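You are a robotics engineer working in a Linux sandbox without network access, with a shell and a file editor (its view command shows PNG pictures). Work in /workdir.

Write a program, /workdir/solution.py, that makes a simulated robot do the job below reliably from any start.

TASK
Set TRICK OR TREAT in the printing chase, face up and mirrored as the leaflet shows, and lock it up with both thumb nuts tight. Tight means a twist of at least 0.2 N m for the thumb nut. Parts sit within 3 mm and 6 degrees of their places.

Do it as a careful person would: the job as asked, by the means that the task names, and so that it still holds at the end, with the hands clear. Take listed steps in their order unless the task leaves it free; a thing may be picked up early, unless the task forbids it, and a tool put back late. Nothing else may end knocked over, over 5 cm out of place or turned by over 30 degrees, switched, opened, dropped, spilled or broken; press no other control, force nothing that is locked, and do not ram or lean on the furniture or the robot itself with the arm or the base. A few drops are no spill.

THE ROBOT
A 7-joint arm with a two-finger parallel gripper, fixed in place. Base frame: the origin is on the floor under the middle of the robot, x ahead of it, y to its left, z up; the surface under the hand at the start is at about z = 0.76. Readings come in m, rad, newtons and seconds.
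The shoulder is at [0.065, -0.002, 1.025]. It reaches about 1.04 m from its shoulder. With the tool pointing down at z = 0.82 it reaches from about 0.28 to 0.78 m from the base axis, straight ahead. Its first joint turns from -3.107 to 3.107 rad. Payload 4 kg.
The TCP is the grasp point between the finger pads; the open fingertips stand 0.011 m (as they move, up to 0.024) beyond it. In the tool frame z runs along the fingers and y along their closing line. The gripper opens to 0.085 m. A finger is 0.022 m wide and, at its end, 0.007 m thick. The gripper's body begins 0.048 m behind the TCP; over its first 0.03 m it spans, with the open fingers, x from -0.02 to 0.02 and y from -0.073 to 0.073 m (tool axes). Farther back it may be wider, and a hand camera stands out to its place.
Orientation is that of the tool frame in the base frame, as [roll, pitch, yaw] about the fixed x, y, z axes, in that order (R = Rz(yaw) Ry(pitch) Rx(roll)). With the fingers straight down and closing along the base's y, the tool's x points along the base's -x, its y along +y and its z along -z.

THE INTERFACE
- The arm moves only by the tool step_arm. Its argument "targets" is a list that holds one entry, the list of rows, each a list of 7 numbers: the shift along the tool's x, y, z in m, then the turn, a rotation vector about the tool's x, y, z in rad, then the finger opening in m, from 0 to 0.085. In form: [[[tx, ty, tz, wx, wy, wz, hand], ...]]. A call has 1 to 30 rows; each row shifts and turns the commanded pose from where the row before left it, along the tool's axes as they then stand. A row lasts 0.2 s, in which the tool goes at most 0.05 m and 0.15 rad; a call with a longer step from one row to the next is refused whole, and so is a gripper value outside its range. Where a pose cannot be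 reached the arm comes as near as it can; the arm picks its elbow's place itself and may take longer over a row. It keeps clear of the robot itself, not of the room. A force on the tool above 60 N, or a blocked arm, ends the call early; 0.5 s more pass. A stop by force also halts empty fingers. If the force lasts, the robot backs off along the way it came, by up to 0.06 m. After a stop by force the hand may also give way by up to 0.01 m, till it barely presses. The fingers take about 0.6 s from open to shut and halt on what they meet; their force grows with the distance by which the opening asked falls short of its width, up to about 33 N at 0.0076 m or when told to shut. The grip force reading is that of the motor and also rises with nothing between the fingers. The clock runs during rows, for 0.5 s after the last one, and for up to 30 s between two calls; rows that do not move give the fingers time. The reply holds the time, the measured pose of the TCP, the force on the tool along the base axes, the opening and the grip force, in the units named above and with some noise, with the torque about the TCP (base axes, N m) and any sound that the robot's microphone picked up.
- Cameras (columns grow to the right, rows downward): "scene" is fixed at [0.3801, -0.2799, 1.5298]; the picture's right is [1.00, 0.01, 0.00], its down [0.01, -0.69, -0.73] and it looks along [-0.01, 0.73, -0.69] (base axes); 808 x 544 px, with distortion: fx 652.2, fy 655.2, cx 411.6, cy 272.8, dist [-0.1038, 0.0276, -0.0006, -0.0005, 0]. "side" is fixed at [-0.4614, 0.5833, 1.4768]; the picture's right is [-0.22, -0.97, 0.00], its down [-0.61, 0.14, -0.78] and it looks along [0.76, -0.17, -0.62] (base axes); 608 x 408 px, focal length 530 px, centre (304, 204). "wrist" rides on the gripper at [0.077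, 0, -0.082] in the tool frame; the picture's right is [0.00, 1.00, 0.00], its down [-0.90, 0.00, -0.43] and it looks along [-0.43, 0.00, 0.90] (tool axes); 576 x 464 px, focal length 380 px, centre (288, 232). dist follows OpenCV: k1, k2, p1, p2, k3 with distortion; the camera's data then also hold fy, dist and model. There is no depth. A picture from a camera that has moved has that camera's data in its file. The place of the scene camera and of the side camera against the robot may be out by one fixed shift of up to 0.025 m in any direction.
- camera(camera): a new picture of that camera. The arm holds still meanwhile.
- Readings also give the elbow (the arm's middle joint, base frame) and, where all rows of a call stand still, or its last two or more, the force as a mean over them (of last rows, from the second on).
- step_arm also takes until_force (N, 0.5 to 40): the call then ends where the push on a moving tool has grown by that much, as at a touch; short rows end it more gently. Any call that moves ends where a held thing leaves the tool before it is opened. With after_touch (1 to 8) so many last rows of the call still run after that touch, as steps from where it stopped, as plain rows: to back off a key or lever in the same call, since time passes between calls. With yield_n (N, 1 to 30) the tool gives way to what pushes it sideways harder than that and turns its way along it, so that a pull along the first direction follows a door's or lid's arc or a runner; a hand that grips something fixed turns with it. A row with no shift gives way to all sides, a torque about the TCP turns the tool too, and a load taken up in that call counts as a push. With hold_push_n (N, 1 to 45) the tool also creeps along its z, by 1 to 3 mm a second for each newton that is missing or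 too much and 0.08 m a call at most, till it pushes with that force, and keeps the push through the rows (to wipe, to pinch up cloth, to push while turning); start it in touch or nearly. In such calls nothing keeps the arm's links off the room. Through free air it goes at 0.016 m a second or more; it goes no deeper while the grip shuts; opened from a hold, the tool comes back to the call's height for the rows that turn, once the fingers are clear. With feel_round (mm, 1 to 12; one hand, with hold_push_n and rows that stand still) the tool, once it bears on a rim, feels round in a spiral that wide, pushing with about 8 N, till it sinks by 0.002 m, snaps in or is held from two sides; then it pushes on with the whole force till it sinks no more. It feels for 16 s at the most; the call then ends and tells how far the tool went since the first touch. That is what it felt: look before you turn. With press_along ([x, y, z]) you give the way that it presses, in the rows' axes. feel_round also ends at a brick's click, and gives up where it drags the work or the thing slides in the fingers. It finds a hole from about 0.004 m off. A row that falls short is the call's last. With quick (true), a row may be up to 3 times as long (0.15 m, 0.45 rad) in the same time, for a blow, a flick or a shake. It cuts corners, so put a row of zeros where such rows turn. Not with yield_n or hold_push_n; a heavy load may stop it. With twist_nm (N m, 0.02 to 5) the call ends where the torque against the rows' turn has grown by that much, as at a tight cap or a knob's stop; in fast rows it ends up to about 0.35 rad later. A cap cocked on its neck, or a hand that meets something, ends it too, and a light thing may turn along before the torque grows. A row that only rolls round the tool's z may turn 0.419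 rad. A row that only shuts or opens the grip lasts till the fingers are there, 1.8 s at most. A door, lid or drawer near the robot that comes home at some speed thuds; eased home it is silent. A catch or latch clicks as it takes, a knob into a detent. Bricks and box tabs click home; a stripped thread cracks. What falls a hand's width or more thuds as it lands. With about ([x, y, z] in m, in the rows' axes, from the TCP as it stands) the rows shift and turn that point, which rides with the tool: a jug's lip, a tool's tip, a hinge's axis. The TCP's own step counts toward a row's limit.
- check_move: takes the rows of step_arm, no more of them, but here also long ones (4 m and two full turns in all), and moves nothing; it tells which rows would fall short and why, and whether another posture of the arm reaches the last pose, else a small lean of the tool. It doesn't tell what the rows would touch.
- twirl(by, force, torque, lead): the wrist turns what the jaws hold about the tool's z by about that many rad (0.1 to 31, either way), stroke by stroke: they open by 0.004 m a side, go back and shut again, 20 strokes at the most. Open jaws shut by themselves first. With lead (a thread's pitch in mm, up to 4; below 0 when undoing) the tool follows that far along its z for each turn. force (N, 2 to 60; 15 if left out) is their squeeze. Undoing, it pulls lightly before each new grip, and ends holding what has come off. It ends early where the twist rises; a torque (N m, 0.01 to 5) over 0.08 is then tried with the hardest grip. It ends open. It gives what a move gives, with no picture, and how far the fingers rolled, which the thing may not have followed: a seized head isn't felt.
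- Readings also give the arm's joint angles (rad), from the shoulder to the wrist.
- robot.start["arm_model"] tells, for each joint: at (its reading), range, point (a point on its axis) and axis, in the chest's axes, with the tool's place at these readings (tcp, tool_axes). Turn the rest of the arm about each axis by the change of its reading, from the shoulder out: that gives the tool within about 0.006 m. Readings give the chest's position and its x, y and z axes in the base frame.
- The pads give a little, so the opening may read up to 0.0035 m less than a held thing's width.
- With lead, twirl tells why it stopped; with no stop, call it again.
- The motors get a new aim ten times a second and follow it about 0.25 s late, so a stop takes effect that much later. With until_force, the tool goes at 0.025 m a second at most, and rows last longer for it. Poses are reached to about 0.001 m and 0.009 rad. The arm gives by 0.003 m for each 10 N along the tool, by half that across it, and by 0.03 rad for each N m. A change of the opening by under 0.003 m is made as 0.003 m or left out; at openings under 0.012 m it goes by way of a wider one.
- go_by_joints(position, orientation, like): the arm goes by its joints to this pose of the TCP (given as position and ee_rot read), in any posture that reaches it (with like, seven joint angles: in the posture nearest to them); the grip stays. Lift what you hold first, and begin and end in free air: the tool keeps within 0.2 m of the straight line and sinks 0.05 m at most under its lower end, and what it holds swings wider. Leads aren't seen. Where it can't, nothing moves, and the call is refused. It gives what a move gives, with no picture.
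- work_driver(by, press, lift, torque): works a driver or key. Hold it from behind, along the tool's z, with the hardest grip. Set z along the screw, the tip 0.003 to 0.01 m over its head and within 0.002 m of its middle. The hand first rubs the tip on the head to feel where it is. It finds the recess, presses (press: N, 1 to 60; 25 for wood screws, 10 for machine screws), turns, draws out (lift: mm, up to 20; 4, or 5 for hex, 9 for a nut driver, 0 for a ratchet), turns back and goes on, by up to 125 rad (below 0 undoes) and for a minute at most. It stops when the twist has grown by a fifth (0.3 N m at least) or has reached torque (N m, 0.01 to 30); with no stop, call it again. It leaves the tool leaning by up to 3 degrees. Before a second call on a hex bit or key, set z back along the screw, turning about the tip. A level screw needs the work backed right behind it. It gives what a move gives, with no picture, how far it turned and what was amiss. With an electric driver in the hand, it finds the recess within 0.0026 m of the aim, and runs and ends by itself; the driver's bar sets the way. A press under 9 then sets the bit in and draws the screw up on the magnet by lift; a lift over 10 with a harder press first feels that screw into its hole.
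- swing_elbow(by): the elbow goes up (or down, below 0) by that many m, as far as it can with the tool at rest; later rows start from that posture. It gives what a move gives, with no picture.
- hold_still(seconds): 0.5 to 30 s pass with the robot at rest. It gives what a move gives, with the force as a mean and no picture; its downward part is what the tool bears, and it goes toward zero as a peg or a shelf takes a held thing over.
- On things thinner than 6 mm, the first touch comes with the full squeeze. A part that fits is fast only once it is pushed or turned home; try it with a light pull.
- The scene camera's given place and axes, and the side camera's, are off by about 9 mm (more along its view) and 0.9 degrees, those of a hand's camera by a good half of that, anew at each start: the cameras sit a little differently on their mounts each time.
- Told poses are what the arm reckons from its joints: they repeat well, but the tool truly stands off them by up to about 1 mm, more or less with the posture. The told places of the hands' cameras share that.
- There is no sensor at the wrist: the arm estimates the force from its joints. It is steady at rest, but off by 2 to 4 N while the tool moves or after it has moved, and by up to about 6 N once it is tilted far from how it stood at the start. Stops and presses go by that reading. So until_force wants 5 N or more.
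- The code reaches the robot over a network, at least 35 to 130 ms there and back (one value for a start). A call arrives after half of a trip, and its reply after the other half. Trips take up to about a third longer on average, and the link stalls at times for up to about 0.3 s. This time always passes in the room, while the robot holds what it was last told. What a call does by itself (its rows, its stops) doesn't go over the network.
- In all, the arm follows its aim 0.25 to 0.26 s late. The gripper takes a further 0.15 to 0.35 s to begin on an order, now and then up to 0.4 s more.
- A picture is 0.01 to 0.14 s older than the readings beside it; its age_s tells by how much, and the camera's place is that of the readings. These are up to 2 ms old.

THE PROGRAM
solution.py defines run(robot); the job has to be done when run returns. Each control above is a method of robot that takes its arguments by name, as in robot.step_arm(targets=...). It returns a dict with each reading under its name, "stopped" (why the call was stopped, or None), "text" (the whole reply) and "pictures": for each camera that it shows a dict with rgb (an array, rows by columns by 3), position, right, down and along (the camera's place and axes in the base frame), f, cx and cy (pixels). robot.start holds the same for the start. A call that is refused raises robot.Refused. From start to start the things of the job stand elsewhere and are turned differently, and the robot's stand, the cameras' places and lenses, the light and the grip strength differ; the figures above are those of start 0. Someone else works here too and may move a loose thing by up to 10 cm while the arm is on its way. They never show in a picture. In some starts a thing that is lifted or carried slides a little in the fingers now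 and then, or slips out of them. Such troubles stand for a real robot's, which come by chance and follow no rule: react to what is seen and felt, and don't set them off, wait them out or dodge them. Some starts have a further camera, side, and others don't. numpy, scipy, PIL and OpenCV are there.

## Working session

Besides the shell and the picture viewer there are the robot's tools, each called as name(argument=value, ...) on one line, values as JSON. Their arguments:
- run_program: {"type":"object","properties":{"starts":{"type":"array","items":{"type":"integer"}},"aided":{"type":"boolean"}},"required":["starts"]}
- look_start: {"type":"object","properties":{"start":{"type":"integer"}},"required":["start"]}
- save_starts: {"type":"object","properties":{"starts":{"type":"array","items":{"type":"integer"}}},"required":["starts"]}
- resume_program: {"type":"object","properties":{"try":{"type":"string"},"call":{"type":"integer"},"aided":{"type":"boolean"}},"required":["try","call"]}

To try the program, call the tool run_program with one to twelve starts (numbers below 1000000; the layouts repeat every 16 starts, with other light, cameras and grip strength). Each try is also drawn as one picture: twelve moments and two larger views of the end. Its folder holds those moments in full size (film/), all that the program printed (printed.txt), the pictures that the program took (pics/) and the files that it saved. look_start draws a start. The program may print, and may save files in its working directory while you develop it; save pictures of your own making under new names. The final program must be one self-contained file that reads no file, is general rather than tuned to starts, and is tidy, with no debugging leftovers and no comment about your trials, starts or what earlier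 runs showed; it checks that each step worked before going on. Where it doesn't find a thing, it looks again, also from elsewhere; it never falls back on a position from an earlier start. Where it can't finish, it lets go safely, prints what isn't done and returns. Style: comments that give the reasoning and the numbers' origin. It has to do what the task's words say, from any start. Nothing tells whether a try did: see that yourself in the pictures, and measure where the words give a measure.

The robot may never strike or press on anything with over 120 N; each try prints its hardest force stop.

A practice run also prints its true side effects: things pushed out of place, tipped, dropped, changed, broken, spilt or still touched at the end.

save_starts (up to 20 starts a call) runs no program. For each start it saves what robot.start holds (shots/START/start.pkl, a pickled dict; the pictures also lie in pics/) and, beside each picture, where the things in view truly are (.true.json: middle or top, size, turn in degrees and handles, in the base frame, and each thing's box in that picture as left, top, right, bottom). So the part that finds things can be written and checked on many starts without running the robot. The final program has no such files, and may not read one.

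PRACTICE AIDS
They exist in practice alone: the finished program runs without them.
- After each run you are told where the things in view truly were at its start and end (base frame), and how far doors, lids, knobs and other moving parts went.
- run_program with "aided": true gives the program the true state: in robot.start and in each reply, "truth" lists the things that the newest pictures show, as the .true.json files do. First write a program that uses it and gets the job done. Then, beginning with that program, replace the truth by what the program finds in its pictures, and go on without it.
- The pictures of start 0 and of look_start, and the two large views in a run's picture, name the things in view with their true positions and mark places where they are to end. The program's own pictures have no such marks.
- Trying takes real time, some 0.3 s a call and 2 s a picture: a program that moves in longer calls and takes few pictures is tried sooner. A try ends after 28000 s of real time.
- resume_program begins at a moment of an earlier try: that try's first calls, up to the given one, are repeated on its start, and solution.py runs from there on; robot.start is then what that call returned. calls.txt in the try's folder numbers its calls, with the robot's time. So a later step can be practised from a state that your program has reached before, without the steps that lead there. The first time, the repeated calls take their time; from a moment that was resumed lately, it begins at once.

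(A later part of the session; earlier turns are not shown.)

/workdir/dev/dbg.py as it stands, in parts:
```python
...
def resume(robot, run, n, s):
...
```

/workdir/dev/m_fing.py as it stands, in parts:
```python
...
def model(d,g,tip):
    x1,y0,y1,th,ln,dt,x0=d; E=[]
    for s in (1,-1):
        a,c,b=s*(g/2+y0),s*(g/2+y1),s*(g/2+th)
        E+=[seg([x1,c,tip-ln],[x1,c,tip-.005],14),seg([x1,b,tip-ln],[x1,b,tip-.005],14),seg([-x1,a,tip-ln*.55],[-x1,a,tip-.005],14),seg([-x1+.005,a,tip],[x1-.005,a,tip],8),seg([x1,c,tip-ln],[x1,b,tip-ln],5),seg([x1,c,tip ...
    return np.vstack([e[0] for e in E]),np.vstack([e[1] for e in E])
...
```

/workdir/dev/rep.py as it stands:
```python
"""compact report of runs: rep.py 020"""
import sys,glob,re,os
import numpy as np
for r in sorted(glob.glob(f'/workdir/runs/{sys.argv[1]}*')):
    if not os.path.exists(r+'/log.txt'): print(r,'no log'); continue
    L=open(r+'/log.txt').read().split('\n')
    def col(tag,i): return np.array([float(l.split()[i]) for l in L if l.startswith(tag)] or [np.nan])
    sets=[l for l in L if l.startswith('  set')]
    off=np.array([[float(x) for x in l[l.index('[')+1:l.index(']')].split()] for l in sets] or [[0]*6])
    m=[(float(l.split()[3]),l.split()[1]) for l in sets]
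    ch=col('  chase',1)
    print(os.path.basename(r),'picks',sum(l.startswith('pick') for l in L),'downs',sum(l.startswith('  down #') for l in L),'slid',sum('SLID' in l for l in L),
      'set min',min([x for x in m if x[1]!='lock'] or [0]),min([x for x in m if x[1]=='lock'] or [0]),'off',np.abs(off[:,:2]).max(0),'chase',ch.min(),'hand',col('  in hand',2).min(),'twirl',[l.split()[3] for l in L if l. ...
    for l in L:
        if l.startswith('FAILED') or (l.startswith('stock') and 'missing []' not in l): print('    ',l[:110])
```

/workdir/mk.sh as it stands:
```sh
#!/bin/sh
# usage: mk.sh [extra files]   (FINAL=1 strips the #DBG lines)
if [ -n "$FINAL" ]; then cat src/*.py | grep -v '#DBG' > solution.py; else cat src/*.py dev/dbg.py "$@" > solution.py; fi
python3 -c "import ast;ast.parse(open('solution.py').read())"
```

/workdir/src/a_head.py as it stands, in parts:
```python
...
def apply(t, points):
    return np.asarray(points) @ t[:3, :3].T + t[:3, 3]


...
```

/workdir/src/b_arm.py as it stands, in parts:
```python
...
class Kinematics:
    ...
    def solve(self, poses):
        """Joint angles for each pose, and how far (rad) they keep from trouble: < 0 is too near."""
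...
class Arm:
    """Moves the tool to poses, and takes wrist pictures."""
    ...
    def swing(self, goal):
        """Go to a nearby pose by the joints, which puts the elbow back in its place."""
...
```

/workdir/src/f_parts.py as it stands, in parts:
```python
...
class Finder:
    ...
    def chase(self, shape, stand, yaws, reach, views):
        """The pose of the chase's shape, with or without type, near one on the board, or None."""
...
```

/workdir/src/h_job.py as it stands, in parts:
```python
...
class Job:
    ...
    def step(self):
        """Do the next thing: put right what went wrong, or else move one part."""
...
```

run_program(starts=[48,49,50,51,52,53,54,55,56,57,58,59])

```text
start 48: the program ran to its end; ended at 1391 s after 562 calls; force stops 0; side effects: none; picture: runs/027_start48/film.png
truly, at the start (base frame, m): spacing bar middle [0.571, 0.183, 0.773], turned 46.0 degrees; spacing bar middle [0.669, 0.326, 0.772], turned 88.0 degrees; wood letter block middle [0.421, 0.57, 0.775], turned -168.0 degrees; wood letter block middle [0.146, 0.544, 0.778], turned -103.0 degrees; wood letter block middle [0.232, 0.574, 0.778], turned 101.0 degrees; wood letter block middle [0.51, 0.377, 0.778], turned 65.0 degrees; wood letter block middle [0.293, 0.371, 0.778], turned -144.0 degrees; pumpkin block middle [0.523, 0.224, 0.778], turned 164.0 degrees; wood letter block middle [0.088, 0.554, 0.776], turned 128.0 degrees; wood letter block middle [0.223, 0.511, 0.778], turned 50.0 degrees; bat block middle [0.498, 0.469, 0.778], turned 62.0 degrees; wood letter block middle [0.074, 0.758, 0.772], turned -63.0 degrees; wood letter block middle [0.273, 0.673, 0.778], turned -8.0 degrees; wood letter block middle [0.607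, 0.256, 0.778], turned 21.0 degrees; wood letter block middle [0.2, 0.444, 0.777], turned -72.0 degrees; wood letter block middle [0.556, 0.352, 0.778], turned 143.0 degrees
truly, at the end (base frame, m): spacing bar middle [0.324, 0.456, 0.78], turned -45.0 degrees; spacing bar middle [0.357, 0.489, 0.78], turned -45.0 degrees; wood letter block middle [0.347, 0.533, 0.788], turned -45.0 degrees; wood letter block middle [0.362, 0.517, 0.788], turned -45.0 degrees; wood letter block middle [0.374, 0.505, 0.788], turned -45.0 degrees; wood letter block middle [0.386, 0.493, 0.788], turned -45.0 degrees; wood letter block middle [0.335, 0.412, 0.788], turned -45.0 degrees; pumpkin block middle [0.314, 0.499, 0.788], turned -45.0 degrees; wood letter block middle [0.32, 0.427, 0.788], turned -45.0 degrees; wood letter block middle [0.347, 0.466, 0.788], turned -45.0 degrees; bat block middle [0.365, 0.448, 0.788], turned -45.0 degrees; wood letter block middle [0.402, 0.477, 0.788], turned -45.0 degrees; wood letter block middle [0.294, 0.453, 0.788], turned -45.0 degrees; wood letter block middle [0.307, 0.441, 0.788], turned -45.0 degrees; wood letter block middle [0.331, 0.483, 0.788], turned -45.0 degrees; wood letter block middle [0.279, 0.468, 0.788], turned -45.0 degrees
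The forme is set and locked up.

start 49: the program ran to its end; ended at 1784 s after 753 calls; force stops 0; side effects: none; picture: runs/027_start49/film.png
truly, at the start (base frame, m): spacing bar middle [0.443, 0.328, 0.773], turned 27.0 degrees; spacing bar middle [0.523, 0.2, 0.773], turned 143.0 degrees; wood letter block middle [0.221, 0.551, 0.778], turned 58.0 degrees; wood letter block middle [0.325, 0.734, 0.776], turned -78.0 degrees; wood letter block middle [0.372, 0.351, 0.778], turned -117.0 degrees; wood letter block middle [0.524, 0.377, 0.778], turned 153.0 degrees; wood letter block middle [0.478, 0.436, 0.778], turned 95.0 degrees; pumpkin block middle [0.638, 0.37, 0.778], turned 98.0 degrees; wood letter block middle [0.158, 0.687, 0.778], turned 42.0 degrees; wood letter block middle [0.297, 0.61, 0.778], turned -65.0 degrees; bat block middle [0.463, 0.589, 0.777], turned -22.0 degrees; wood letter block middle [0.266, 0.48, 0.778], turned 40.0 degrees; wood letter block middle [0.257, 0.716, 0.778], turned -19.0 degrees; wood letter block middle [0.717, 0.23, 0.772], turned -90.0 degrees; wood letter block middle [0.157, 0.821, 0.772], turned -56.0 degrees; wood letter block middle [0.393, 0.637, 0.778], turned -52.0 degrees
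truly, at the end (base frame, m): spacing bar middle [0.392, 0.525, 0.78], turned -45.0 degrees; spacing bar middle [0.358, 0.493, 0.78], turned -45.0 degrees; wood letter block middle [0.381, 0.569, 0.788], turned -45.0 degrees; wood letter block middle [0.397, 0.553, 0.788], turned -45.0 degrees; wood letter block middle [0.408, 0.541, 0.788], turned 135.0 degrees; wood letter block middle [0.365, 0.519, 0.788], turned -45.0 degrees; wood letter block middle [0.313, 0.504, 0.788], turned -45.0 degrees; pumpkin block middle [0.349, 0.535, 0.788], turned -45.0 degrees; wood letter block middle [0.421, 0.529, 0.788], turned -45.0 degrees; wood letter block middle [0.381, 0.503, 0.788], turned -45.0 degrees; bat block middle [0.399, 0.484, 0.788], turned -45.0 degrees; wood letter block middle [0.436, 0.514, 0.788], turned -45.0 degrees; wood letter block middle [0.328, 0.489, 0.788], turned -45.0 degrees; wood letter block middle [0.341, 0.477, 0.788], turned -45.0 degrees; wood letter block middle [0.354, 0.463, 0.788], turned -45.0 degrees; wood letter block middle [0.369, 0.448, 0.788], turned -45.0 degrees
Trying again: the part slipped out of the fingers.
Trying again: the part slipped out of the fingers.
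The forme is set and locked up.

start 50: the program ran to its end; ended at 1632 s after 690 calls; force stops 0; side effects: none; picture: runs/027_start50/film.png
truly, at the start (base frame, m): spacing bar middle [0.667, 0.318, 0.772], turned 158.0 degrees; spacing bar middle [0.485, 0.224, 0.773], turned 135.0 degrees; wood letter block middle [0.267, 0.48, 0.778], turned 16.0 degrees; wood letter block middle [0.109, 0.659, 0.778], turned 147.0 degrees; wood letter block middle [0.208, 0.461, 0.778], turned 180.0 degrees; wood letter block middle [0.542, 0.247, 0.778], turned -69.0 degrees; wood letter block middle [0.443, 0.527, 0.778], turned 167.0 degrees; pumpkin block middle [0.272, 0.366, 0.775], turned -142.0 degrees; wood letter block middle [0.044, 0.665, 0.772], turned -53.0 degrees; wood letter block middle [0.673, 0.185, 0.776], turned 22.0 degrees; bat block middle [0.274, 0.591, 0.778], turned -103.0 degrees; wood letter block middle [0.069, 0.711, 0.772], turned 149.0 degrees; wood letter block middle [0.27, 0.662, 0.778], turned -126.0 degrees; wood letter block middle [0.423, 0.295, 0.778], turned 107.0 degrees; wood letter block middle [0.282, 0.719, 0.772], turned -64.0 degrees; wood letter block middle [0.377, 0.591, 0.778], turned 102.0 degrees
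truly, at the end (base frame, m): spacing bar middle [0.358, 0.422, 0.78], turned 135.0 degrees; spacing bar middle [0.391, 0.455, 0.78], turned -45.0 degrees; wood letter block middle [0.381, 0.498, 0.788], turned -45.0 degrees; wood letter block middle [0.396, 0.483, 0.788], turned -45.0 degrees; wood letter block middle [0.408, 0.471, 0.788], turned -45.0 degrees; wood letter block middle [0.365, 0.448, 0.788], turned -45.0 degrees; wood letter block middle [0.369, 0.378, 0.788], turned -45.0 degrees; pumpkin block middle [0.349, 0.465, 0.788], turned -45.0 degrees; wood letter block middle [0.42, 0.459, 0.788], turned -45.0 degrees; wood letter block middle [0.381, 0.432, 0.788], turned 135.0 degrees; bat block middle [0.399, 0.414, 0.788], turned -45.0 degrees; wood letter block middle [0.435, 0.443, 0.788], turned -46.0 degrees; wood letter block middle [0.328, 0.419, 0.788], turned -45.0 degrees; wood letter block middle [0.341, 0.406, 0.788], turned -45.0 degrees; wood letter block middle [0.354, 0.393, 0.788], turned -45.0 degrees; wood letter block middle [0.313, 0.434, 0.788], turned -45.0 degrees
Trying again: the bar isn't lying as it was.
Trying again: the part slipped out of the fingers.
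Trying again: the part slipped out of the fingers.
The forme is set and locked up.

start 51: the program ran to its end; ended at 1512 s after 647 calls; force stops 0; side effects: none; picture: runs/027_start51/film.png
truly, at the start (base frame, m): spacing bar middle [0.622, 0.111, 0.771], turned -179.0 degrees; spacing bar middle [0.533, 0.34, 0.773], turned -52.0 degrees; wood letter block middle [0.117, 0.659, 0.778], turned -58.0 degrees; wood letter block middle [0.211, 0.674, 0.778], turned -153.0 degrees; wood letter block middle [0.331, 0.56, 0.778], turned 142.0 degrees; wood letter block middle [0.543, 0.079, 0.778], turned -22.0 degrees; wood letter block middle [0.096, 0.723, 0.772], turned -80.0 degrees; pumpkin block middle [0.484, 0.101, 0.778], turned -27.0 degrees; wood letter block middle [0.156, 0.417, 0.777], turned -66.0 degrees; wood letter block middle [0.495, 0.417, 0.777], turned 118.0 degrees; bat block middle [0.254, 0.598, 0.778], turned -101.0 degrees; wood letter block middle [0.298, 0.3, 0.778], turned -38.0 degrees; wood letter block middle [0.259, 0.511, 0.778], turned 92.0 degrees; wood letter block middle [0.394, 0.174, 0.772], turned -135.0 degrees; wood letter block middle [0.341, 0.252, 0.778], turned -14.0 degrees; wood letter block middle [0.499, 0.255, 0.778], turned -114.0 degrees
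truly, at the end (base frame, m): spacing bar middle [0.324, 0.386, 0.78], turned 135.0 degrees; spacing bar middle [0.357, 0.419, 0.78], turned 135.0 degrees; wood letter block middle [0.346, 0.462, 0.788], turned -45.0 degrees; wood letter block middle [0.362, 0.447, 0.788], turned -45.0 degrees; wood letter block middle [0.373, 0.435, 0.788], turned 135.0 degrees; wood letter block middle [0.386, 0.422, 0.788], turned -45.0 degrees; wood letter block middle [0.401, 0.407, 0.788], turned -45.0 degrees; pumpkin block middle [0.314, 0.429, 0.788], turned -45.0 degrees; wood letter block middle [0.319, 0.356, 0.788], turned -45.0 degrees; wood letter block middle [0.346, 0.396, 0.788], turned 135.0 degrees; bat block middle [0.365, 0.378, 0.788], turned -45.0 degrees; wood letter block middle [0.334, 0.342, 0.788], turned -45.0 degrees; wood letter block middle [0.293, 0.383, 0.788], turned -45.0 degrees; wood letter block middle [0.306, 0.37, 0.788], turned -45.0 degrees; wood letter block middle [0.33, 0.412, 0.788], turned -45.0 degrees; wood letter block middle [0.279, 0.398, 0.788], turned -45.0 degrees
Trying again: go_by_joints was refused: it found no way there; nothing moved.
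The forme is set and locked up.

start 52: the program ran to its end; ended at 1826 s after 795 calls; force stops 0; side effects: none; picture: runs/027_start52/film.png
truly, at the start (base frame, m): spacing bar middle [0.689, -0.063, 0.773], turned -180.0 degrees; spacing bar middle [0.806, 0.048, 0.773], turned 101.0 degrees; wood letter block middle [0.261, 0.388, 0.778], turned 137.0 degrees; wood letter block middle [0.532, 0.321, 0.778], turned -67.0 degrees; wood letter block middle [0.34, 0.557, 0.772], turned 105.0 degrees; wood letter block middle [0.906, 0.008, 0.776], turned 141.0 degrees; wood letter block middle [0.367, 0.274, 0.778], turned 67.0 degrees; pumpkin block middle [0.689, 0.056, 0.778], turned 73.0 degrees; wood letter block middle [0.481, 0.418, 0.778], turned -140.0 degrees; wood letter block middle [0.761, -0.032, 0.778], turned 9.0 degrees; bat block middle [0.687, 0.224, 0.777], turned -114.0 degrees; wood letter block middle [0.394, 0.487, 0.778], turned -157.0 degrees; wood letter block middle [0.601, 0.313, 0.776], turned -28.0 degrees; wood letter block middle [0.823, -0.102, 0.775], turned 23.0 degrees; wood letter block middle [0.219, 0.413, 0.772], turned -33.0 degrees; wood letter block middle [0.481, 0.271, 0.778], turned 170.0 degrees
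truly, at the end (base frame, m): spacing bar middle [0.568, 0.207, 0.78], turned 135.0 degrees; spacing bar middle [0.536, 0.174, 0.78], turned 135.0 degrees; wood letter block middle [0.558, 0.251, 0.788], turned -45.0 degrees; wood letter block middle [0.573, 0.235, 0.788], turned -45.0 degrees; wood letter block middle [0.585, 0.224, 0.788], turned -45.0 degrees; wood letter block middle [0.531, 0.145, 0.788], turned -45.0 degrees; wood letter block middle [0.612, 0.196, 0.788], turned -45.0 degrees; pumpkin block middle [0.525, 0.217, 0.788], turned -45.0 degrees; wood letter block middle [0.542, 0.201, 0.788], turned -45.0 degrees; wood letter block middle [0.558, 0.185, 0.788], turned -45.0 degrees; bat block middle [0.576, 0.166, 0.788], turned -45.0 degrees; wood letter block middle [0.547, 0.131, 0.788], turned -45.0 degrees; wood letter block middle [0.505, 0.172, 0.788], turned -45.0 degrees; wood letter block middle [0.518, 0.159, 0.788], turned -45.0 degrees; wood letter block middle [0.598, 0.211, 0.788], turned -45.0 degrees; wood letter block middle [0.49, 0.186, 0.788], turned -45.0 degrees
The forme is set and locked up.

start 53: the program ran to its end; ended at 1658 s after 728 calls; force stops 0; side effects: none; picture: runs/027_start53/film.png
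truly, at the start (base frame, m): spacing bar middle [0.62, -0.346, 0.773], turned -94.0 degrees; spacing bar middle [0.688, -0.326, 0.773], turned -58.0 degrees; wood letter block middle [0.517, 0.148, 0.778], turned 160.0 degrees; wood letter block middle [0.61, 0.234, 0.778], turned -92.0 degrees; wood letter block middle [0.455, 0.078, 0.776], turned -131.0 degrees; wood letter block middle [0.534, -0.432, 0.772], turned -50.0 degrees; wood letter block middle [0.697, 0.126, 0.776], turned -73.0 degrees; pumpkin block middle [0.623, -0.232, 0.778], turned 63.0 degrees; wood letter block middle [0.506, 0.094, 0.778], turned 106.0 degrees; wood letter block middle [0.544, -0.378, 0.778], turned -162.0 degrees; bat block middle [0.526, 0.403, 0.772], turned -6.0 degrees; wood letter block middle [0.679, 0.326, 0.778], turned -80.0 degrees; wood letter block middle [0.709, 0.286, 0.772], turned 69.0 degrees; wood letter block middle [0.633, -0.115, 0.778], turned 103.0 degrees; wood letter block middle [0.701, 0.398, 0.772], turned 148.0 degrees; wood letter block middle [0.481, -0.12, 0.778], turned -74.0 degrees
truly, at the end (base frame, m): spacing bar middle [0.599, -0.005, 0.78], turned 90.0 degrees; spacing bar middle [0.552, -0.005, 0.78], turned 90.0 degrees; wood letter block middle [0.622, 0.032, 0.788], turned -90.0 degrees; wood letter block middle [0.622, 0.011, 0.788], turned -90.0 degrees; wood letter block middle [0.622, -0.006, 0.788], turned 90.0 degrees; wood letter block middle [0.622, -0.024, 0.788], turned -90.0 degrees; wood letter block middle [0.528, -0.044, 0.788], turned -90.0 degrees; pumpkin block middle [0.575, 0.032, 0.788], turned -90.0 degrees; wood letter block middle [0.575, 0.009, 0.788], turned -90.0 degrees; wood letter block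 middle [0.576, -0.014, 0.788], turned -90.0 degrees; bat block middle [0.575, -0.04, 0.788], turned -90.0 degrees; wood letter block middle [0.529, 0.035, 0.788], turned -90.0 degrees; wood letter block middle [0.529, 0.014, 0.788], turned -90.0 degrees; wood letter block middle [0.529, -0.004, 0.788], turned -90.0 degrees; wood letter block middle [0.529, -0.023, 0.788], turned -90.0 degrees; wood letter block middle [0.622, -0.045, 0.788], turned -90.0 degrees
Trying again: the I doesn't sit right.
The forme is set and locked up.

start 54: the program ran to its end; ended at 1822 s after 777 calls; force stops 0; side effects: none; picture: runs/027_start54/film.png
truly, at the start (base frame, m): spacing bar middle [0.498, 0.201, 0.773], turned 48.0 degrees; spacing bar middle [0.591, 0.41, 0.772], turned 34.0 degrees; wood letter block middle [0.178, 0.646, 0.778], turned 176.0 degrees; wood letter block middle [0.15, 0.567, 0.778], turned -149.0 degrees; wood letter block middle [0.296, 0.632, 0.778], turned -40.0 degrees; wood letter block middle [0.476, 0.252, 0.778], turned -46.0 degrees; wood letter block middle [0.01, 0.666, 0.778], turned -170.0 degrees; pumpkin block middle [0.367, 0.303, 0.778], turned 165.0 degrees; wood letter block middle [0.23, 0.588, 0.778], turned 49.0 degrees; wood letter block middle [0.216, 0.429, 0.777], turned 99.0 degrees; bat block middle [0.412, 0.578, 0.776], turned 23.0 degrees; wood letter block middle [0.036, 0.779, 0.77], turned -51.0 degrees; wood letter block middle [0.22, 0.696, 0.778], turned -32.0 degrees; wood letter block middle [0.655, 0.33, 0.776], turned -95.0 degrees; wood letter block middle [0.131, 0.661, 0.778], turned -52.0 degrees; wood letter block middle [0.467, 0.401, 0.778], turned 122.0 degrees
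truly, at the end (base frame, m): spacing bar middle [0.322, 0.526, 0.78], turned -46.0 degrees; spacing bar middle [0.288, 0.493, 0.78], turned -46.0 degrees; wood letter block middle [0.312, 0.569, 0.788], turned -46.0 degrees; wood letter block middle [0.327, 0.554, 0.788], turned -46.0 degrees; wood letter block middle [0.338, 0.542, 0.788], turned 134.0 degrees; wood letter block middle [0.351, 0.529, 0.788], turned -46.0 degrees; wood letter block middle [0.365, 0.514, 0.788], turned -46.0 degrees; pumpkin block middle [0.279, 0.536, 0.788], turned -46.0 degrees; wood letter block middle [0.284, 0.463, 0.788], turned -46.0 degrees; wood letter block middle [0.311, 0.503, 0.788], turned -46.0 degrees; bat block middle [0.329, 0.485, 0.788], turned -46.0 degrees; wood letter block middle [0.299, 0.449, 0.788], turned -46.0 degrees; wood letter block middle [0.258, 0.49, 0.788], turned -46.0 degrees; wood letter block middle [0.271, 0.477, 0.788], turned -46.0 degrees; wood letter block middle [0.295, 0.519, 0.788], turned -46.0 degrees; wood letter block middle [0.243, 0.505, 0.788], turned -46.0 degrees
Trying again: go_by_joints was refused: it found no way there; nothing moved.
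Trying again: the lock didn't go down into its place.
The forme is set and locked up.

start 55: the program ran to its end; ended at 1776 s after 784 calls; force stops 0; side effects: none; picture: runs/027_start55/film.png
truly, at the start (base frame, m): spacing bar middle [0.722, 0.2, 0.767], turned -45.0 degrees; spacing bar middle [0.521, 0.062, 0.773], turned 140.0 degrees; wood letter block middle [0.234, 0.443, 0.772], turned -68.0 degrees; wood letter block middle [0.26, 0.345, 0.778], turned -172.0 degrees; wood letter block middle [0.341, 0.529, 0.772], turned -93.0 degrees; wood letter block middle [0.694, -0.096, 0.778], turned -157.0 degrees; wood letter block middle [0.38, 0.272, 0.778], turned -145.0 degrees; pumpkin block middle [0.665, 0.256, 0.775], turned -2.0 degrees; wood letter block middle [0.434, 0.464, 0.778], turned -169.0 degrees; wood letter block middle [0.767, -0.074, 0.778], turned 143.0 degrees; bat block middle [0.458, 0.116, 0.777], turned -59.0 degrees; wood letter block middle [0.348, 0.342, 0.778], turned 161.0 degrees; wood letter block middle [0.412, 0.397, 0.778], turned 28.0 degrees; wood letter block middle [0.689, 0.067, 0.778], turned 136.0 degrees; wood letter block middle [0.402, 0.198, 0.778], turned 111.0 degrees; wood letter block middle [0.803, 0.125, 0.772], turned -135.0 degrees
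truly, at the end (base frame, m): spacing bar middle [0.536, 0.175, 0.78], turned 135.0 degrees; spacing bar middle [0.569, 0.208, 0.78], turned -45.0 degrees; wood letter block middle [0.559, 0.251, 0.788], turned -45.0 degrees; wood letter block middle [0.574, 0.236, 0.788], turned -45.0 degrees; wood letter block middle [0.586, 0.224, 0.788], turned 135.0 degrees; wood letter block middle [0.533, 0.146, 0.788], turned -45.0 degrees; wood letter block middle [0.547, 0.131, 0.788], turned -45.0 degrees; pumpkin block middle [0.526, 0.218, 0.788], turned -45.0 degrees; wood letter block middle [0.598, 0.212, 0.788], turned -45.0 degrees; wood letter block middle [0.559, 0.185, 0.788], turned 135.0 degrees; bat block middle [0.577, 0.167, 0.788], turned -45.0 degrees; wood letter block middle [0.492, 0.187, 0.788], turned -45.0 degrees; wood letter block middle [0.506, 0.172, 0.788], turned -45.0 degrees; wood letter block middle [0.519, 0.159, 0.788], turned -45.0 degrees; wood letter block middle [0.543, 0.201, 0.788], turned -45.0 degrees; wood letter block middle [0.613, 0.197, 0.788], turned -45.0 degrees
Trying again: the part slipped out of the fingers.
Trying again: the part slipped out of the fingers.
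The forme is set and locked up.

start 56: the program ran to its end; ended at 1669 s after 697 calls; force stops 0; side effects: none; picture: runs/027_start56/film.png
truly, at the start (base frame, m): spacing bar middle [0.58, -0.15, 0.773], turned -90.0 degrees; spacing bar middle [0.656, -0.197, 0.773], turned -151.0 degrees; wood letter block middle [0.703, 0.322, 0.775], turned -126.0 degrees; wood letter block middle [0.52, 0.318, 0.778], turned 3.0 degrees; wood letter block middle [0.703, 0.451, 0.772], turned 20.0 degrees; wood letter block middle [0.577, -0.058, 0.778], turned 67.0 degrees; wood letter block middle [0.702, 0.143, 0.775], turned -94.0 degrees; pumpkin block middle [0.684, -0.129, 0.778], turned -82.0 degrees; wood letter block middle [0.571, 0.328, 0.778], turned 74.0 degrees; wood letter block middle [0.562, -0.238, 0.778], turned -143.0 degrees; bat block middle [0.697, 0.065, 0.776], turned -100.0 degrees; wood letter block middle [0.622, 0.379, 0.778], turned -42.0 degrees; wood letter block middle [0.474, 0.307, 0.778], turned 118.0 degrees; wood letter block middle [0.462, -0.151, 0.778], turned -160.0 degrees; wood letter block middle [0.609, 0.541, 0.772], turned -35.0 degrees; wood letter block middle [0.544, -0.116, 0.778], turned -26.0 degrees
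truly, at the end (base frame, m): spacing bar middle [0.598, 0.145, 0.78], turned 90.0 degrees; spacing bar middle [0.551, 0.144, 0.78], turned 90.0 degrees; wood letter block middle [0.621, 0.183, 0.788], turned -90.0 degrees; wood letter block middle [0.621, 0.161, 0.788], turned -90.0 degrees; wood letter block middle [0.621, 0.145, 0.788], turned -90.0 degrees; wood letter block middle [0.575, 0.159, 0.788], turned -90.0 degrees; wood letter block middle [0.528, 0.105, 0.788], turned -90.0 degrees; pumpkin block middle [0.575, 0.182, 0.788], turned -90.0 degrees; wood letter block middle [0.621, 0.127, 0.788], turned -90.0 degrees; wood letter block middle [0.575, 0.136, 0.788], turned -90.0 degrees; bat block middle [0.575, 0.11, 0.788], turned -90.0 degrees; wood letter block middle [0.527, 0.185, 0.788], turned -90.0 degrees; wood letter block middle [0.528, 0.164, 0.788], turned -90.0 degrees; wood letter block middle [0.527, 0.146, 0.788], turned -90.0 degrees; wood letter block middle [0.528, 0.126, 0.788], turned -90.0 degrees; wood letter block middle [0.621, 0.105, 0.788], turned -90.0 degrees
The forme is set and locked up.

start 57: the program ran to its end; ended at 2320 s after 1054 calls; force stops 0; side effects: none; picture: runs/027_start57/film.png
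truly, at the start (base frame, m): spacing bar middle [0.655, 0.248, 0.773], turned -155.0 degrees; spacing bar middle [0.642, 0.362, 0.772], turned -161.0 degrees; wood letter block middle [0.044, 0.68, 0.778], turned 133.0 degrees; wood letter block middle [0.392, 0.617, 0.769], turned -156.0 degrees; wood letter block middle [0.147, 0.611, 0.778], turned -140.0 degrees; wood letter block middle [0.477, 0.319, 0.778], turned 94.0 degrees; wood letter block middle [0.187, 0.722, 0.778], turned -177.0 degrees; pumpkin block middle [0.554, 0.219, 0.778], turned -160.0 degrees; wood letter block middle [0.258, 0.73, 0.776], turned 153.0 degrees; wood letter block middle [0.539, 0.459, 0.775], turned -169.0 degrees; bat block middle [0.162, 0.829, 0.772], turned 76.0 degrees; wood letter block middle [0.239, 0.413, 0.778], turned 107.0 degrees; wood letter block middle [0.476, 0.487, 0.778], turned -139.0 degrees; wood letter block middle [0.575, 0.115, 0.772], turned 63.0 degrees; wood letter block middle [0.169, 0.547, 0.778], turned -150.0 degrees; wood letter block middle [0.482, 0.207, 0.778], turned 62.0 degrees
truly, at the end (base frame, m): spacing bar middle [0.356, 0.49, 0.78], turned 134.0 degrees; spacing bar middle [0.323, 0.457, 0.78], turned -46.0 degrees; wood letter block middle [0.346, 0.533, 0.788], turned -46.0 degrees; wood letter block middle [0.361, 0.518, 0.788], turned -46.0 degrees; wood letter block middle [0.373, 0.507, 0.788], turned 134.0 degrees; wood letter block middle [0.329, 0.484, 0.788], turned -46.0 degrees; wood letter block middle [0.334, 0.413, 0.788], turned -46.0 degrees; pumpkin block middle [0.313, 0.501, 0.788], turned -46.0 degrees; wood letter block middle [0.319, 0.428, 0.788], turned -46.0 degrees; wood letter block middle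 [0.345, 0.468, 0.788], turned -46.0 degrees; bat block middle [0.363, 0.449, 0.788], turned -46.0 degrees; wood letter block middle [0.278, 0.469, 0.788], turned -46.0 degrees; wood letter block middle [0.292, 0.455, 0.788], turned -46.0 degrees; wood letter block middle [0.305, 0.442, 0.788], turned -46.0 degrees; wood letter block middle [0.385, 0.493, 0.788], turned -46.0 degrees; wood letter block middle [0.4, 0.478, 0.788], turned -46.0 degrees
Trying again: the fingers shut to 24 mm, not 19.
Trying again: the T doesn't sit right.
Trying again: the part slipped out of the fingers.
Trying again: go_by_joints was refused: it found no way there; nothing moved.
Trying again: go_by_joints was refused: it found no way there; nothing moved.
The forme is set and locked up.

start 58: the program ran to its end; ended at 1639 s after 716 calls; force stops 0; side effects: none; picture: runs/027_start58/film.png
truly, at the start (base frame, m): spacing bar middle [0.391, 0.31, 0.773], turned 28.0 degrees; spacing bar middle [0.532, 0.352, 0.773], turned -58.0 degrees; wood letter block middle [0.265, 0.376, 0.776], turned 125.0 degrees; wood letter block middle [0.203, 0.566, 0.778], turned 11.0 degrees; wood letter block middle [0.215, 0.677, 0.778], turned 113.0 degrees; wood letter block middle [0.635, 0.366, 0.772], turned -170.0 degrees; wood letter block middle [0.424, 0.593, 0.77], turned -134.0 degrees; pumpkin block middle [0.596, 0.214, 0.772], turned 42.0 degrees; wood letter block middle [0.042, 0.804, 0.772], turned -10.0 degrees; wood letter block middle [0.496, 0.436, 0.778], turned -68.0 degrees; bat block middle [0.229, 0.756, 0.776], turned -84.0 degrees; wood letter block middle [0.187, 0.467, 0.778], turned 113.0 degrees; wood letter block middle [0.098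, 0.648, 0.778], turned -104.0 degrees; wood letter block middle [0.506, 0.312, 0.778], turned -110.0 degrees; wood letter block middle [0.043, 0.634, 0.778], turned 126.0 degrees; wood letter block middle [0.456, 0.211, 0.778], turned 56.0 degrees
truly, at the end (base frame, m): spacing bar middle [0.288, 0.492, 0.78], turned -45.0 degrees; spacing bar middle [0.321, 0.525, 0.78], turned 135.0 degrees; wood letter block middle [0.311, 0.568, 0.788], turned -45.0 degrees; wood letter block middle [0.326, 0.553, 0.788], turned -45.0 degrees; wood letter block middle [0.338, 0.541, 0.788], turned 135.0 degrees; wood letter block middle [0.35, 0.528, 0.788], turned -45.0 degrees; wood letter block middle [0.299, 0.447, 0.788], turned -45.0 degrees; pumpkin block middle [0.278, 0.535, 0.788], turned -45.0 degrees; wood letter block middle [0.284, 0.462, 0.788], turned -45.0 degrees; wood letter block middle [0.311, 0.502, 0.788], turned -45.0 degrees; bat block middle [0.329, 0.484, 0.788], turned -45.0 degrees; wood letter block middle [0.243, 0.504, 0.788], turned -45.0 degrees; wood letter block middle [0.258, 0.489, 0.788], turned -45.0 degrees; wood letter block middle [0.271, 0.476, 0.788], turned -45.0 degrees; wood letter block middle [0.295, 0.518, 0.788], turned -45.0 degrees; wood letter block middle [0.365, 0.513, 0.788], turned -45.0 degrees
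Trying again: the part slipped out of the fingers.
The forme is set and locked up.

start 59: the program ran to its end; ended at 1627 s after 681 calls; force stops 0; side effects: none; picture: runs/027_start59/film.png
truly, at the start (base frame, m): spacing bar middle [0.577, -0.068, 0.773], turned 9.0 degrees; spacing bar middle [0.672, -0.052, 0.773], turned -98.0 degrees; wood letter block middle [0.466, 0.183, 0.778], turned 158.0 degrees; wood letter block middle [0.467, 0.443, 0.778], turned -173.0 degrees; wood letter block middle [0.515, 0.559, 0.775], turned -28.0 degrees; wood letter block middle [0.456, -0.034, 0.777], turned -137.0 degrees; wood letter block middle [0.57, 0.297, 0.778], turned 158.0 degrees; pumpkin block middle [0.588, -0.005, 0.778], turned 20.0 degrees; wood letter block middle [0.455, 0.4, 0.776], turned 86.0 degrees; wood letter block middle [0.688, 0.235, 0.778], turned -168.0 degrees; bat block middle [0.63, 0.071, 0.778], turned -110.0 degrees; wood letter block middle [0.618, 0.398, 0.778], turned 0.0 degrees; wood letter block middle [0.698, 0.379, 0.776], turned -121.0 degrees; wood letter block middle [0.682, -0.183, 0.778], turned -80.0 degrees; wood letter block middle [0.461, 0.091, 0.778], turned 66.0 degrees; wood letter block middle [0.58, 0.053, 0.778], turned -76.0 degrees
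truly, at the end (base frame, m): spacing bar middle [0.552, 0.193, 0.78], turned 90.0 degrees; spacing bar middle [0.599, 0.194, 0.78], turned 90.0 degrees; wood letter block middle [0.622, 0.232, 0.788], turned -90.0 degrees; wood letter block middle [0.622, 0.21, 0.788], turned -90.0 degrees; wood letter block middle [0.622, 0.194, 0.788], turned -90.0 degrees; wood letter block middle [0.576, 0.208, 0.788], turned -90.0 degrees; wood letter block middle [0.622, 0.154, 0.788], turned -90.0 degrees; pumpkin block middle [0.576, 0.231, 0.788], turned -90.0 degrees; wood letter block middle [0.529, 0.176, 0.788], turned -90.0 degrees; wood letter block middle [0.576, 0.185, 0.788], turned 90.0 degrees; bat block middle [0.576, 0.159, 0.788], turned -90.0 degrees; wood letter block middle [0.529, 0.234, 0.788], turned -90.0 degrees; wood letter block middle [0.529, 0.213, 0.788], turned -90.0 degrees; wood letter block middle [0.529, 0.195, 0.788], turned -90.0 degrees; wood letter block middle [0.622, 0.176, 0.788], turned -90.0 degrees; wood letter block middle [0.528, 0.155, 0.788], turned -90.0 degrees
Trying again: the part slipped out of the fingers.
Trying again: the part slipped out of the fingers.
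The forme is set and locked up.
```

```bash
cd /workdir && python3 dev/rep.py 027 | cut -c1-200; grep -c elbow runs/027*/log.txt | tr '\n' ' '; for r in 51 54 57; do echo == $r; grep -B4 -A1 "go_by_joints was" runs/027_start$r/log.txt | cut -c1-170; done
```

```text
027_start48 picks 19 downs 20 slid 3 set min (0.73, 'O') (0.62, 'lock') off [1.43 0.84] chase 0.57 hand 0.54 twirl ['37.79', '37.96'] ['0.14', '0.017']
027_start49 picks 26 downs 20 slid 3 set min (0.69, 'bar') (0.62, 'lock') off [2.03 0.68] chase 0.58 hand 0.41 twirl ['37.89', '37.93'] ['0.279', '0.017']
     FAILED the part slipped out of the fingers #264 t=477
     FAILED the part slipped out of the fingers #637 t=1188
027_start50 picks 23 downs 20 slid 2 set min (0.71, 'O') (0.57, 'lock') off [1.07 1.07] chase 0.6 hand 0.47 twirl ['37.96', '37.7'] ['0.017', '0.017']
     FAILED the bar isn't lying as it was #66 t=132
     FAILED the part slipped out of the fingers #126 t=241
     FAILED the part slipped out of the fingers #244 t=456
027_start51 picks 23 downs 20 slid 0 set min (0.63, 'bar') (0.55, 'lock') off [1.89 0.86] chase 0.53 hand 0.51 twirl ['37.96', '38.24'] ['0.017', '0.279']
     FAILED go_by_joints was refused: it found no way there; nothing moved #537 t=1124
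027_start52 picks 26 downs 20 slid 0 set min (0.72, 'bar') (0.65, 'lock') off [0.9  0.73] chase 0.63 hand 0.55 twirl ['37.7', '37.79'] ['0.017', '0.209']
027_start53 picks 24 downs 21 slid 1 set min (0.56, 'I') (0.59, 'lock') off [3.07 0.92] chase 0.56 hand 0.43 twirl ['38.03', '38.05'] ['0.506', '0.506']
     FAILED the I doesn't sit right #171 t=302
027_start54 picks 24 downs 22 slid 3 set min (0.74, 'O') (0.62, 'lock') off [0.89 0.71] chase 0.55 hand 0.48 twirl ['39.32', '38.22'] ['0.506', '0.506']
     FAILED go_by_joints was refused: it found no way there; nothing moved #549 t=991
     FAILED the lock didn't go down into its place #637 t=1160
027_start55 picks 26 downs 20 slid 2 set min (0.72, 'bar') (0.64, 'lock') off [1.57 0.74] chase 0.6 hand 0.58 twirl ['37.88', '37.66'] ['0.017', '0.506']
     FAILED the part slipped out of the fingers #547 t=966
     FAILED the part slipped out of the fingers #666 t=1383
027_start56 picks 24 downs 20 slid 1 set min (0.69, 'O') (0.51, 'lock') off [1.07 0.65] chase 0.63 hand 0.53 twirl ['37.96', '37.86'] ['0.017', '0.017']
027_start57 picks 33 downs 20 slid 4 set min (0.68, 'bar') (0.59, 'lock') off [2.56 0.69] chase 0.57 hand 0.51 twirl ['38.07', '37.96'] ['0.017', '0.0']
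     FAILED the fingers shut to 24 mm, not 19 #175 t=329
     FAILED the T doesn't sit right #333 t=611
     FAILED the part slipped out of the fingers #774 t=1413
     FAILED go_by_joints was refused: it found no way there; nothing moved #874 t=1607
     FAILED go_by_joints was refused: it found no way there; nothing moved #880 t=1615
027_start58 picks 25 downs 19 slid 2 set min (0.68, 'bar') (0.65, 'lock') off [0.99 0.84] chase 0.57 hand 0.49 twirl ['37.8', '37.79'] ['0.017', '0.017']
     FAILED the part slipped out of the fingers #658 t=1346
027_start59 picks 23 downs 19 slid 2 set min (0.65, 'bar') (0.66, 'lock') off [1.02 0.7 ] chase 0.56 hand 0.52 twirl ['37.47', '37.96'] ['0.122', '0.122']
     FAILED the part slipped out of the fingers #393 t=713
     FAILED the part slipped out of the fingers #455 t=836
runs/027_start48/log.txt:1 runs/027_start49/log.txt:4 runs/027_start50/log.txt:3 runs/027_start51/log.txt:4 runs/027_start52/log.txt:2 runs/027_start53/log.txt:5 runs/027_start54/log.txt:2 runs/027_start55/log.txt:6 runs/027_start56/log.txt:2 runs/027_start57/log.txt:5 runs/027_start58/log.txt:2 runs/027_start59/log.txt:4 == 51
  in hand 0.8 [ 0.83  0.01  0.   -0.01  0.01 -0.03] or 0.8 [ 0.83  0.01  0.   -0.01  0.01 -0.03]
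  down [-0.1  -0.49 -2.71  0.15  0.15  0.17] [-0.4  1.3  0.4]
-- done 18 #525
close: [('nut', 0.73, 180, array([-233.,  -47.,    5.]))] 4 #535 t=1119
FAILED go_by_joints was refused: it found no way there; nothing moved #537 t=1124
  chase 0.71 [-0.59  0.38 -0.01 -0.   -0.   -0.03]
== 54
  in hand 0.72 [-0.14  0.07  0.03 -0.02  0.01  0.12] or 0.72 [-0.14  0.07  0.03 -0.02  0.01  0.12]
   stop step_arm stopped in row 15: the force on the tool changed by as much as was asked; the commanded pose now lies on the row's line, as far along as the tool got [ 1
  down [ 0.15  0.44  1.   -0.16  0.1  -0.09] [ 1.2 -0.7  0. ]
-- done 16 #545
FAILED go_by_joints was refused: it found no way there; nothing moved #549 t=991
  chase 0.71 [-0.45 -0.38 -0.01 -0.   -0.   -0.  ]
== 57
  down [-0.21 -0.46  1.39  0.08 -0.04  0.06] [-1.1  0.2  2.9]
-- done 17 #862
   resync [-1.33 -0.45 -0.66  0.16 -0.18  0.23]
close: [('nut', 0.8, 91, array([-234.,  -52.,    4.]))] 4 #872 t=1602
FAILED go_by_joints was refused: it found no way there; nothing moved #874 t=1607
FAILED go_by_joints was refused: it found no way there; nothing moved #880 t=1615
  chase 0.71 [-0.27  0.08 -0.   -0.   -0.   -0.01]
```

```bash
cd /workdir && grep -h elbow runs/027*/log.txt | cut -c1-100; sed -n 533,540p runs/027_start51/calls.txt; sed -n 545,551p runs/027_start54/calls.txt;  sed -n 870,882p runs/027_start57/calls.txt; grep -l "go_by_joints was" runs/0[012]*/printed.txt
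```

```text
   elbow 0.62 [ 0.81  0.73  0.62  1.56 -0.48  1.   -0.34]
   elbow 0.86 [ 0.03  0.51 -0.86  1.47  0.17  1.27  1.91]
   elbow 0.51 [ 0.85  1.03  0.51  0.84 -0.45  1.34 -0.69]
   elbow 0.52 [ 0.92  0.84 -0.4   1.54 -0.26  0.49 -1.98]
   elbow 0.62 [ 0.34  0.92 -0.62  1.24  0.03  1.1   1.36]
   elbow 0.51 [ 0.76  0.9   0.51  1.22 -0.47  1.14 -1.4 ]
   elbow 0.54 [ 0.41  0.79 -0.54  1.44  0.52  1.1   0.01]
   elbow 0.53 [ 0.73  0.79 -0.53  1.45  0.43  1.01  0.01]
   elbow 0.52 [ 0.43  1.05  0.52  0.65 -0.23  1.57  0.  ]
   elbow 0.52 [ 1.32  1.07 -0.52  0.81  0.47  1.35  0.43]
   elbow 0.59 [ 0.98  1.04 -0.59  0.98  0.3   1.56 -0.34]
   elbow 0.59 [ 0.98  1.21 -0.59  0.91 -0.12  1.47  1.42]
   elbow 0.84 [-0.23  0.95 -0.84  0.9   0.2   1.58  1.8 ]
   elbow 0.51 [ 1.13  0.55  0.51  1.83 -0.45  0.68  0.55]
   elbow 0.52 [-0.02  0.81 -0.52  1.42  0.45  1.08  0.18]
   elbow 0.51 [ 0.48  0.63  0.51  1.71 -0.38  0.9  -0.16]
   elbow 0.55 [ 0.41  0.73 -0.55  1.5   0.66  1.1   0.76]
   elbow 0.68 [-0.11  1.04  0.68  0.89 -0.6   1.36 -2.27]
   elbow 0.67 [ 0.65  0.84  0.67  1.35 -0.03  1.13 -1.65]
   elbow 0.58 [ 0.65  0.77 -0.58  1.57  0.14  0.79  0.54]
   elbow 0.5 [ 1.57  0.88  0.5   1.2  -0.63  1.18 -0.12]
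   elbow 2.69 [ 2.83 -1.02  1.95  1.03  0.47  1.62  1.75]
   elbow 0.5 [ 0.79  0.63  0.5   1.7  -0.36  0.92  1.01]
   elbow 0.5 [-0.05  0.77 -0.5   1.47  0.41  1.01  0.81]
   elbow 0.54 [0.37 1.22 0.48 0.84 0.43 0.76 1.75]
   elbow 0.55 [ 0.04  0.99 -0.55  1.74 -0.72  0.77  2.29]
   elbow 0.72 [ 0.81  0.76  0.72  1.48 -0.35  1.08 -2.31]
   elbow 0.79 [ 0.01  0.87 -0.64  1.62 -0.01  0.54  1.18]
   elbow 0.61 [ 0.79  0.97  0.61  1.11 -0.07  1.31 -1.83]
   elbow 0.51 [ 0.49  0.88 -0.51  1.28  0.39  1.05  0.37]
   elbow 0.54 [ 1.07  0.7   0.54  1.57 -0.41  0.98 -0.34]
   elbow 0.57 [ 0.98  0.63  0.57  1.73 -0.48  0.91 -0.03]
   elbow 0.58 [ 1.29  1.22 -0.58  0.71  0.23  1.59  1.18]
   elbow 0.56 [ 0.76  1.03 -0.56  1.63 -0.99  0.53  2.21]
   elbow 0.53 [ 1.14  0.69  0.53  1.58 -0.41  0.99 -0.42]
   elbow 0.54 [ 1.65  1.25  0.54  0.55 -0.3   1.77 -1.44]
   elbow 0.86 [-0.47  0.6  -0.86  1.39  0.22  1.27  1.98]
   elbow 0.5 [ 0.59  0.82  0.5   1.3  -0.67  0.98 -0.2 ]
   elbow 0.51 [-0.06  0.87 -0.51  1.29  0.44  1.08  0.  ]
   elbow 0.52 [ 0.2   0.82 -0.52  1.38  0.44  1.05 -0.27]
533 1116.4 s step_arm
534 1119.3 s step_arm
535 1119.4 s camera
536 1124.5 s step_arm
537 1125.7 s step_arm
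538 1126.7 s step_arm
539 1128.2 s step_arm
540 1129.4 s step_arm
545 985.0 s step_arm
546 985.1 s camera
547 987.7 s step_arm
548 991.0 s step_arm
549 992.1 s step_arm
550 993.1 s step_arm
551 994.7 s step_arm
870 1600.7 s step_arm
871 1602.1 s go_by_joints
872 1602.1 s camera
873 1607.1 s step_arm
874 1608.5 s step_arm
875 1609.5 s step_arm
876 1611.2 s step_arm
877 1612.4 s step_arm
878 1615.4 s step_arm
879 1616.4 s step_arm
880 1617.4 s step_arm
881 1618.9 s step_arm
882 1619.9 s step_arm
runs/024_start18/printed.txt
runs/026_start18/printed.txt
runs/027_start51/printed.txt
runs/027_start54/printed.txt
runs/027_start57/printed.txt
```

```bash
cd /workdir && diff <(sed -n '/def way_to/,/def look_down/p' bak/src_022/h_job.py) <(sed -n '/def way_to/,/def look_down/p' src/h_job.py); diff bak/src_022/b_arm.py src/b_arm.py; for r in 51 54 57; do grep -c go_by runs/027_start$r/calls.txt; done; ls runs/027_start51/state* | tr '\n' ' ' | sed 's/runs.027_start51.//g'; tail -n +1 runs/027_start57/log.txt | grep -A12 -B3 "#872" | cut -c1-150
```

```text
24c24,25
<                     self.terrain.clearance(carried(path, skin), 0.006).min() >= min(*ends, 0.012) - 0.001:
---
>                     self.terrain.clearance(carried(path, skin), 0.006).min() \
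>                     >= min(*ends, 0.012) - 0.001:
45c46,48
<         skin = hand_skin(round(arm.width / MM))
---
>         if not self.held:
>             arm.opening = OPEN                        # the fingers hide least when wide open
>         skin = hand_skin(round(arm.opening / MM))
179c179,183
<             if stopped or np.abs(self.joints - self.model.solve(piece[-1])[0]).max() > 0.25:
---
>             drift = np.abs(self.joints - self.model.solve(piece[-1])[0]).max()
>             if drift > 0.5:                           # the joints' way would swing the tool wide
>                 say("   elbow", round(drift, 2), self.joints) #DBG
>                 self.call("swing_elbow", by=0.15)
>             if stopped or drift > 0.25:
39
67
114
state105.pkl state127.pkl state150.pkl state169.pkl state190.pkl state211.pkl state231.pkl state250.pkl state273.pkl state297.pkl state324.pkl state346.pkl state369.pkl state390.pkl state406.pkl state445.pkl state474.pkl state499.pkl state525.pkl state573.pkl state604.pkl state61.pkl state639.pkl state83.pkl   down [-0.21 -0.46  1.39  0.08 -0.04  0.06] [-1.1  0.2  2.9]
-- done 17 #862
   resync [-1.33 -0.45 -0.66  0.16 -0.18  0.23]
close: [('nut', 0.8, 91, array([-234.,  -52.,    4.]))] 4 #872 t=1602
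FAILED go_by_joints was refused: it found no way there; nothing moved #874 t=1607
FAILED go_by_joints was refused: it found no way there; nothing moved #880 t=1615
  chase 0.71 [-0.27  0.08 -0.   -0.   -0.   -0.01]
  set bar bar 0.83 [-0.28  0.4  -0.4  -0.01  0.   -0.07]
  set bar bar 0.86 [ 0.06  0.2  -0.31  0.    0.01 -0.16]
  set K K 0.84 [ 0.55 -0.06 -0.03 -0.01 -0.   -0.5 ]
  set C C 0.85 [ 0.84  0.39 -0.08  0.01 -0.   -0.22]
  set I I 0.79 [ 0.46  0.34 -0.16  0.   -0.01 -0.68]
  set R R 0.77 [ 0.27 -0.09 -0.09 -0.    0.   -0.04]
  set T T 0.83 [ 0.45 -0.1  -0.17  0.   -0.   -0.1 ]
  set pumpkin pumpkin 0.79 [ 0.61  0.3   0.02  0.    0.02 -0.22]
  set R R 0.79 [ 0.38  0.14 -0.1   0.    0.    0.23]
```

save_starts(starts=[51,54,57])

```text
shots/51: start.pkl, pics/000_scene.true.json, pics/000_wrist.true.json, pics/000_side.true.json
shots/54: start.pkl, pics/000_scene.true.json, pics/000_wrist.true.json, pics/000_side.true.json
shots/57: start.pkl, pics/000_scene.true.json, pics/000_wrist.true.json, pics/000_side.true.json
```

```bash
cd /workdir && cat > dev/m_res.py <<'EOF'

def run(robot):
    job = resume(robot, '027_start51', 525, 51); arm = job.arm
    job.lost = apply(job.chase.place, [-0.233, -0.047, 0.005])
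    call = Arm.call
    def logged(self, control, **a):
        try:
            return call(self, control, **a)
        finally:
            q, room = self.model.solve(self.aim)
            print(self.calls, control[:4], self.joints, q[0], room, self.told[:3, 3], self.reply['stopped'])
    Arm.call = logged
    job.step()
    try:
        job.step()
    except Failed as f:
        print("FAILED", f)
        print(robot.check_move(targets=[[[0, 0, 0, 0, 0, 0, arm.opening]]])['text'][:300])
        try: arm.call("swing_elbow", by=0.15)
        except Failed as f: print(f)
        try: arm.swing(arm.target)
        except Failed as f: print(f)
EOF
./mk.sh dev/m_res.py
```

```text
(no output)
```

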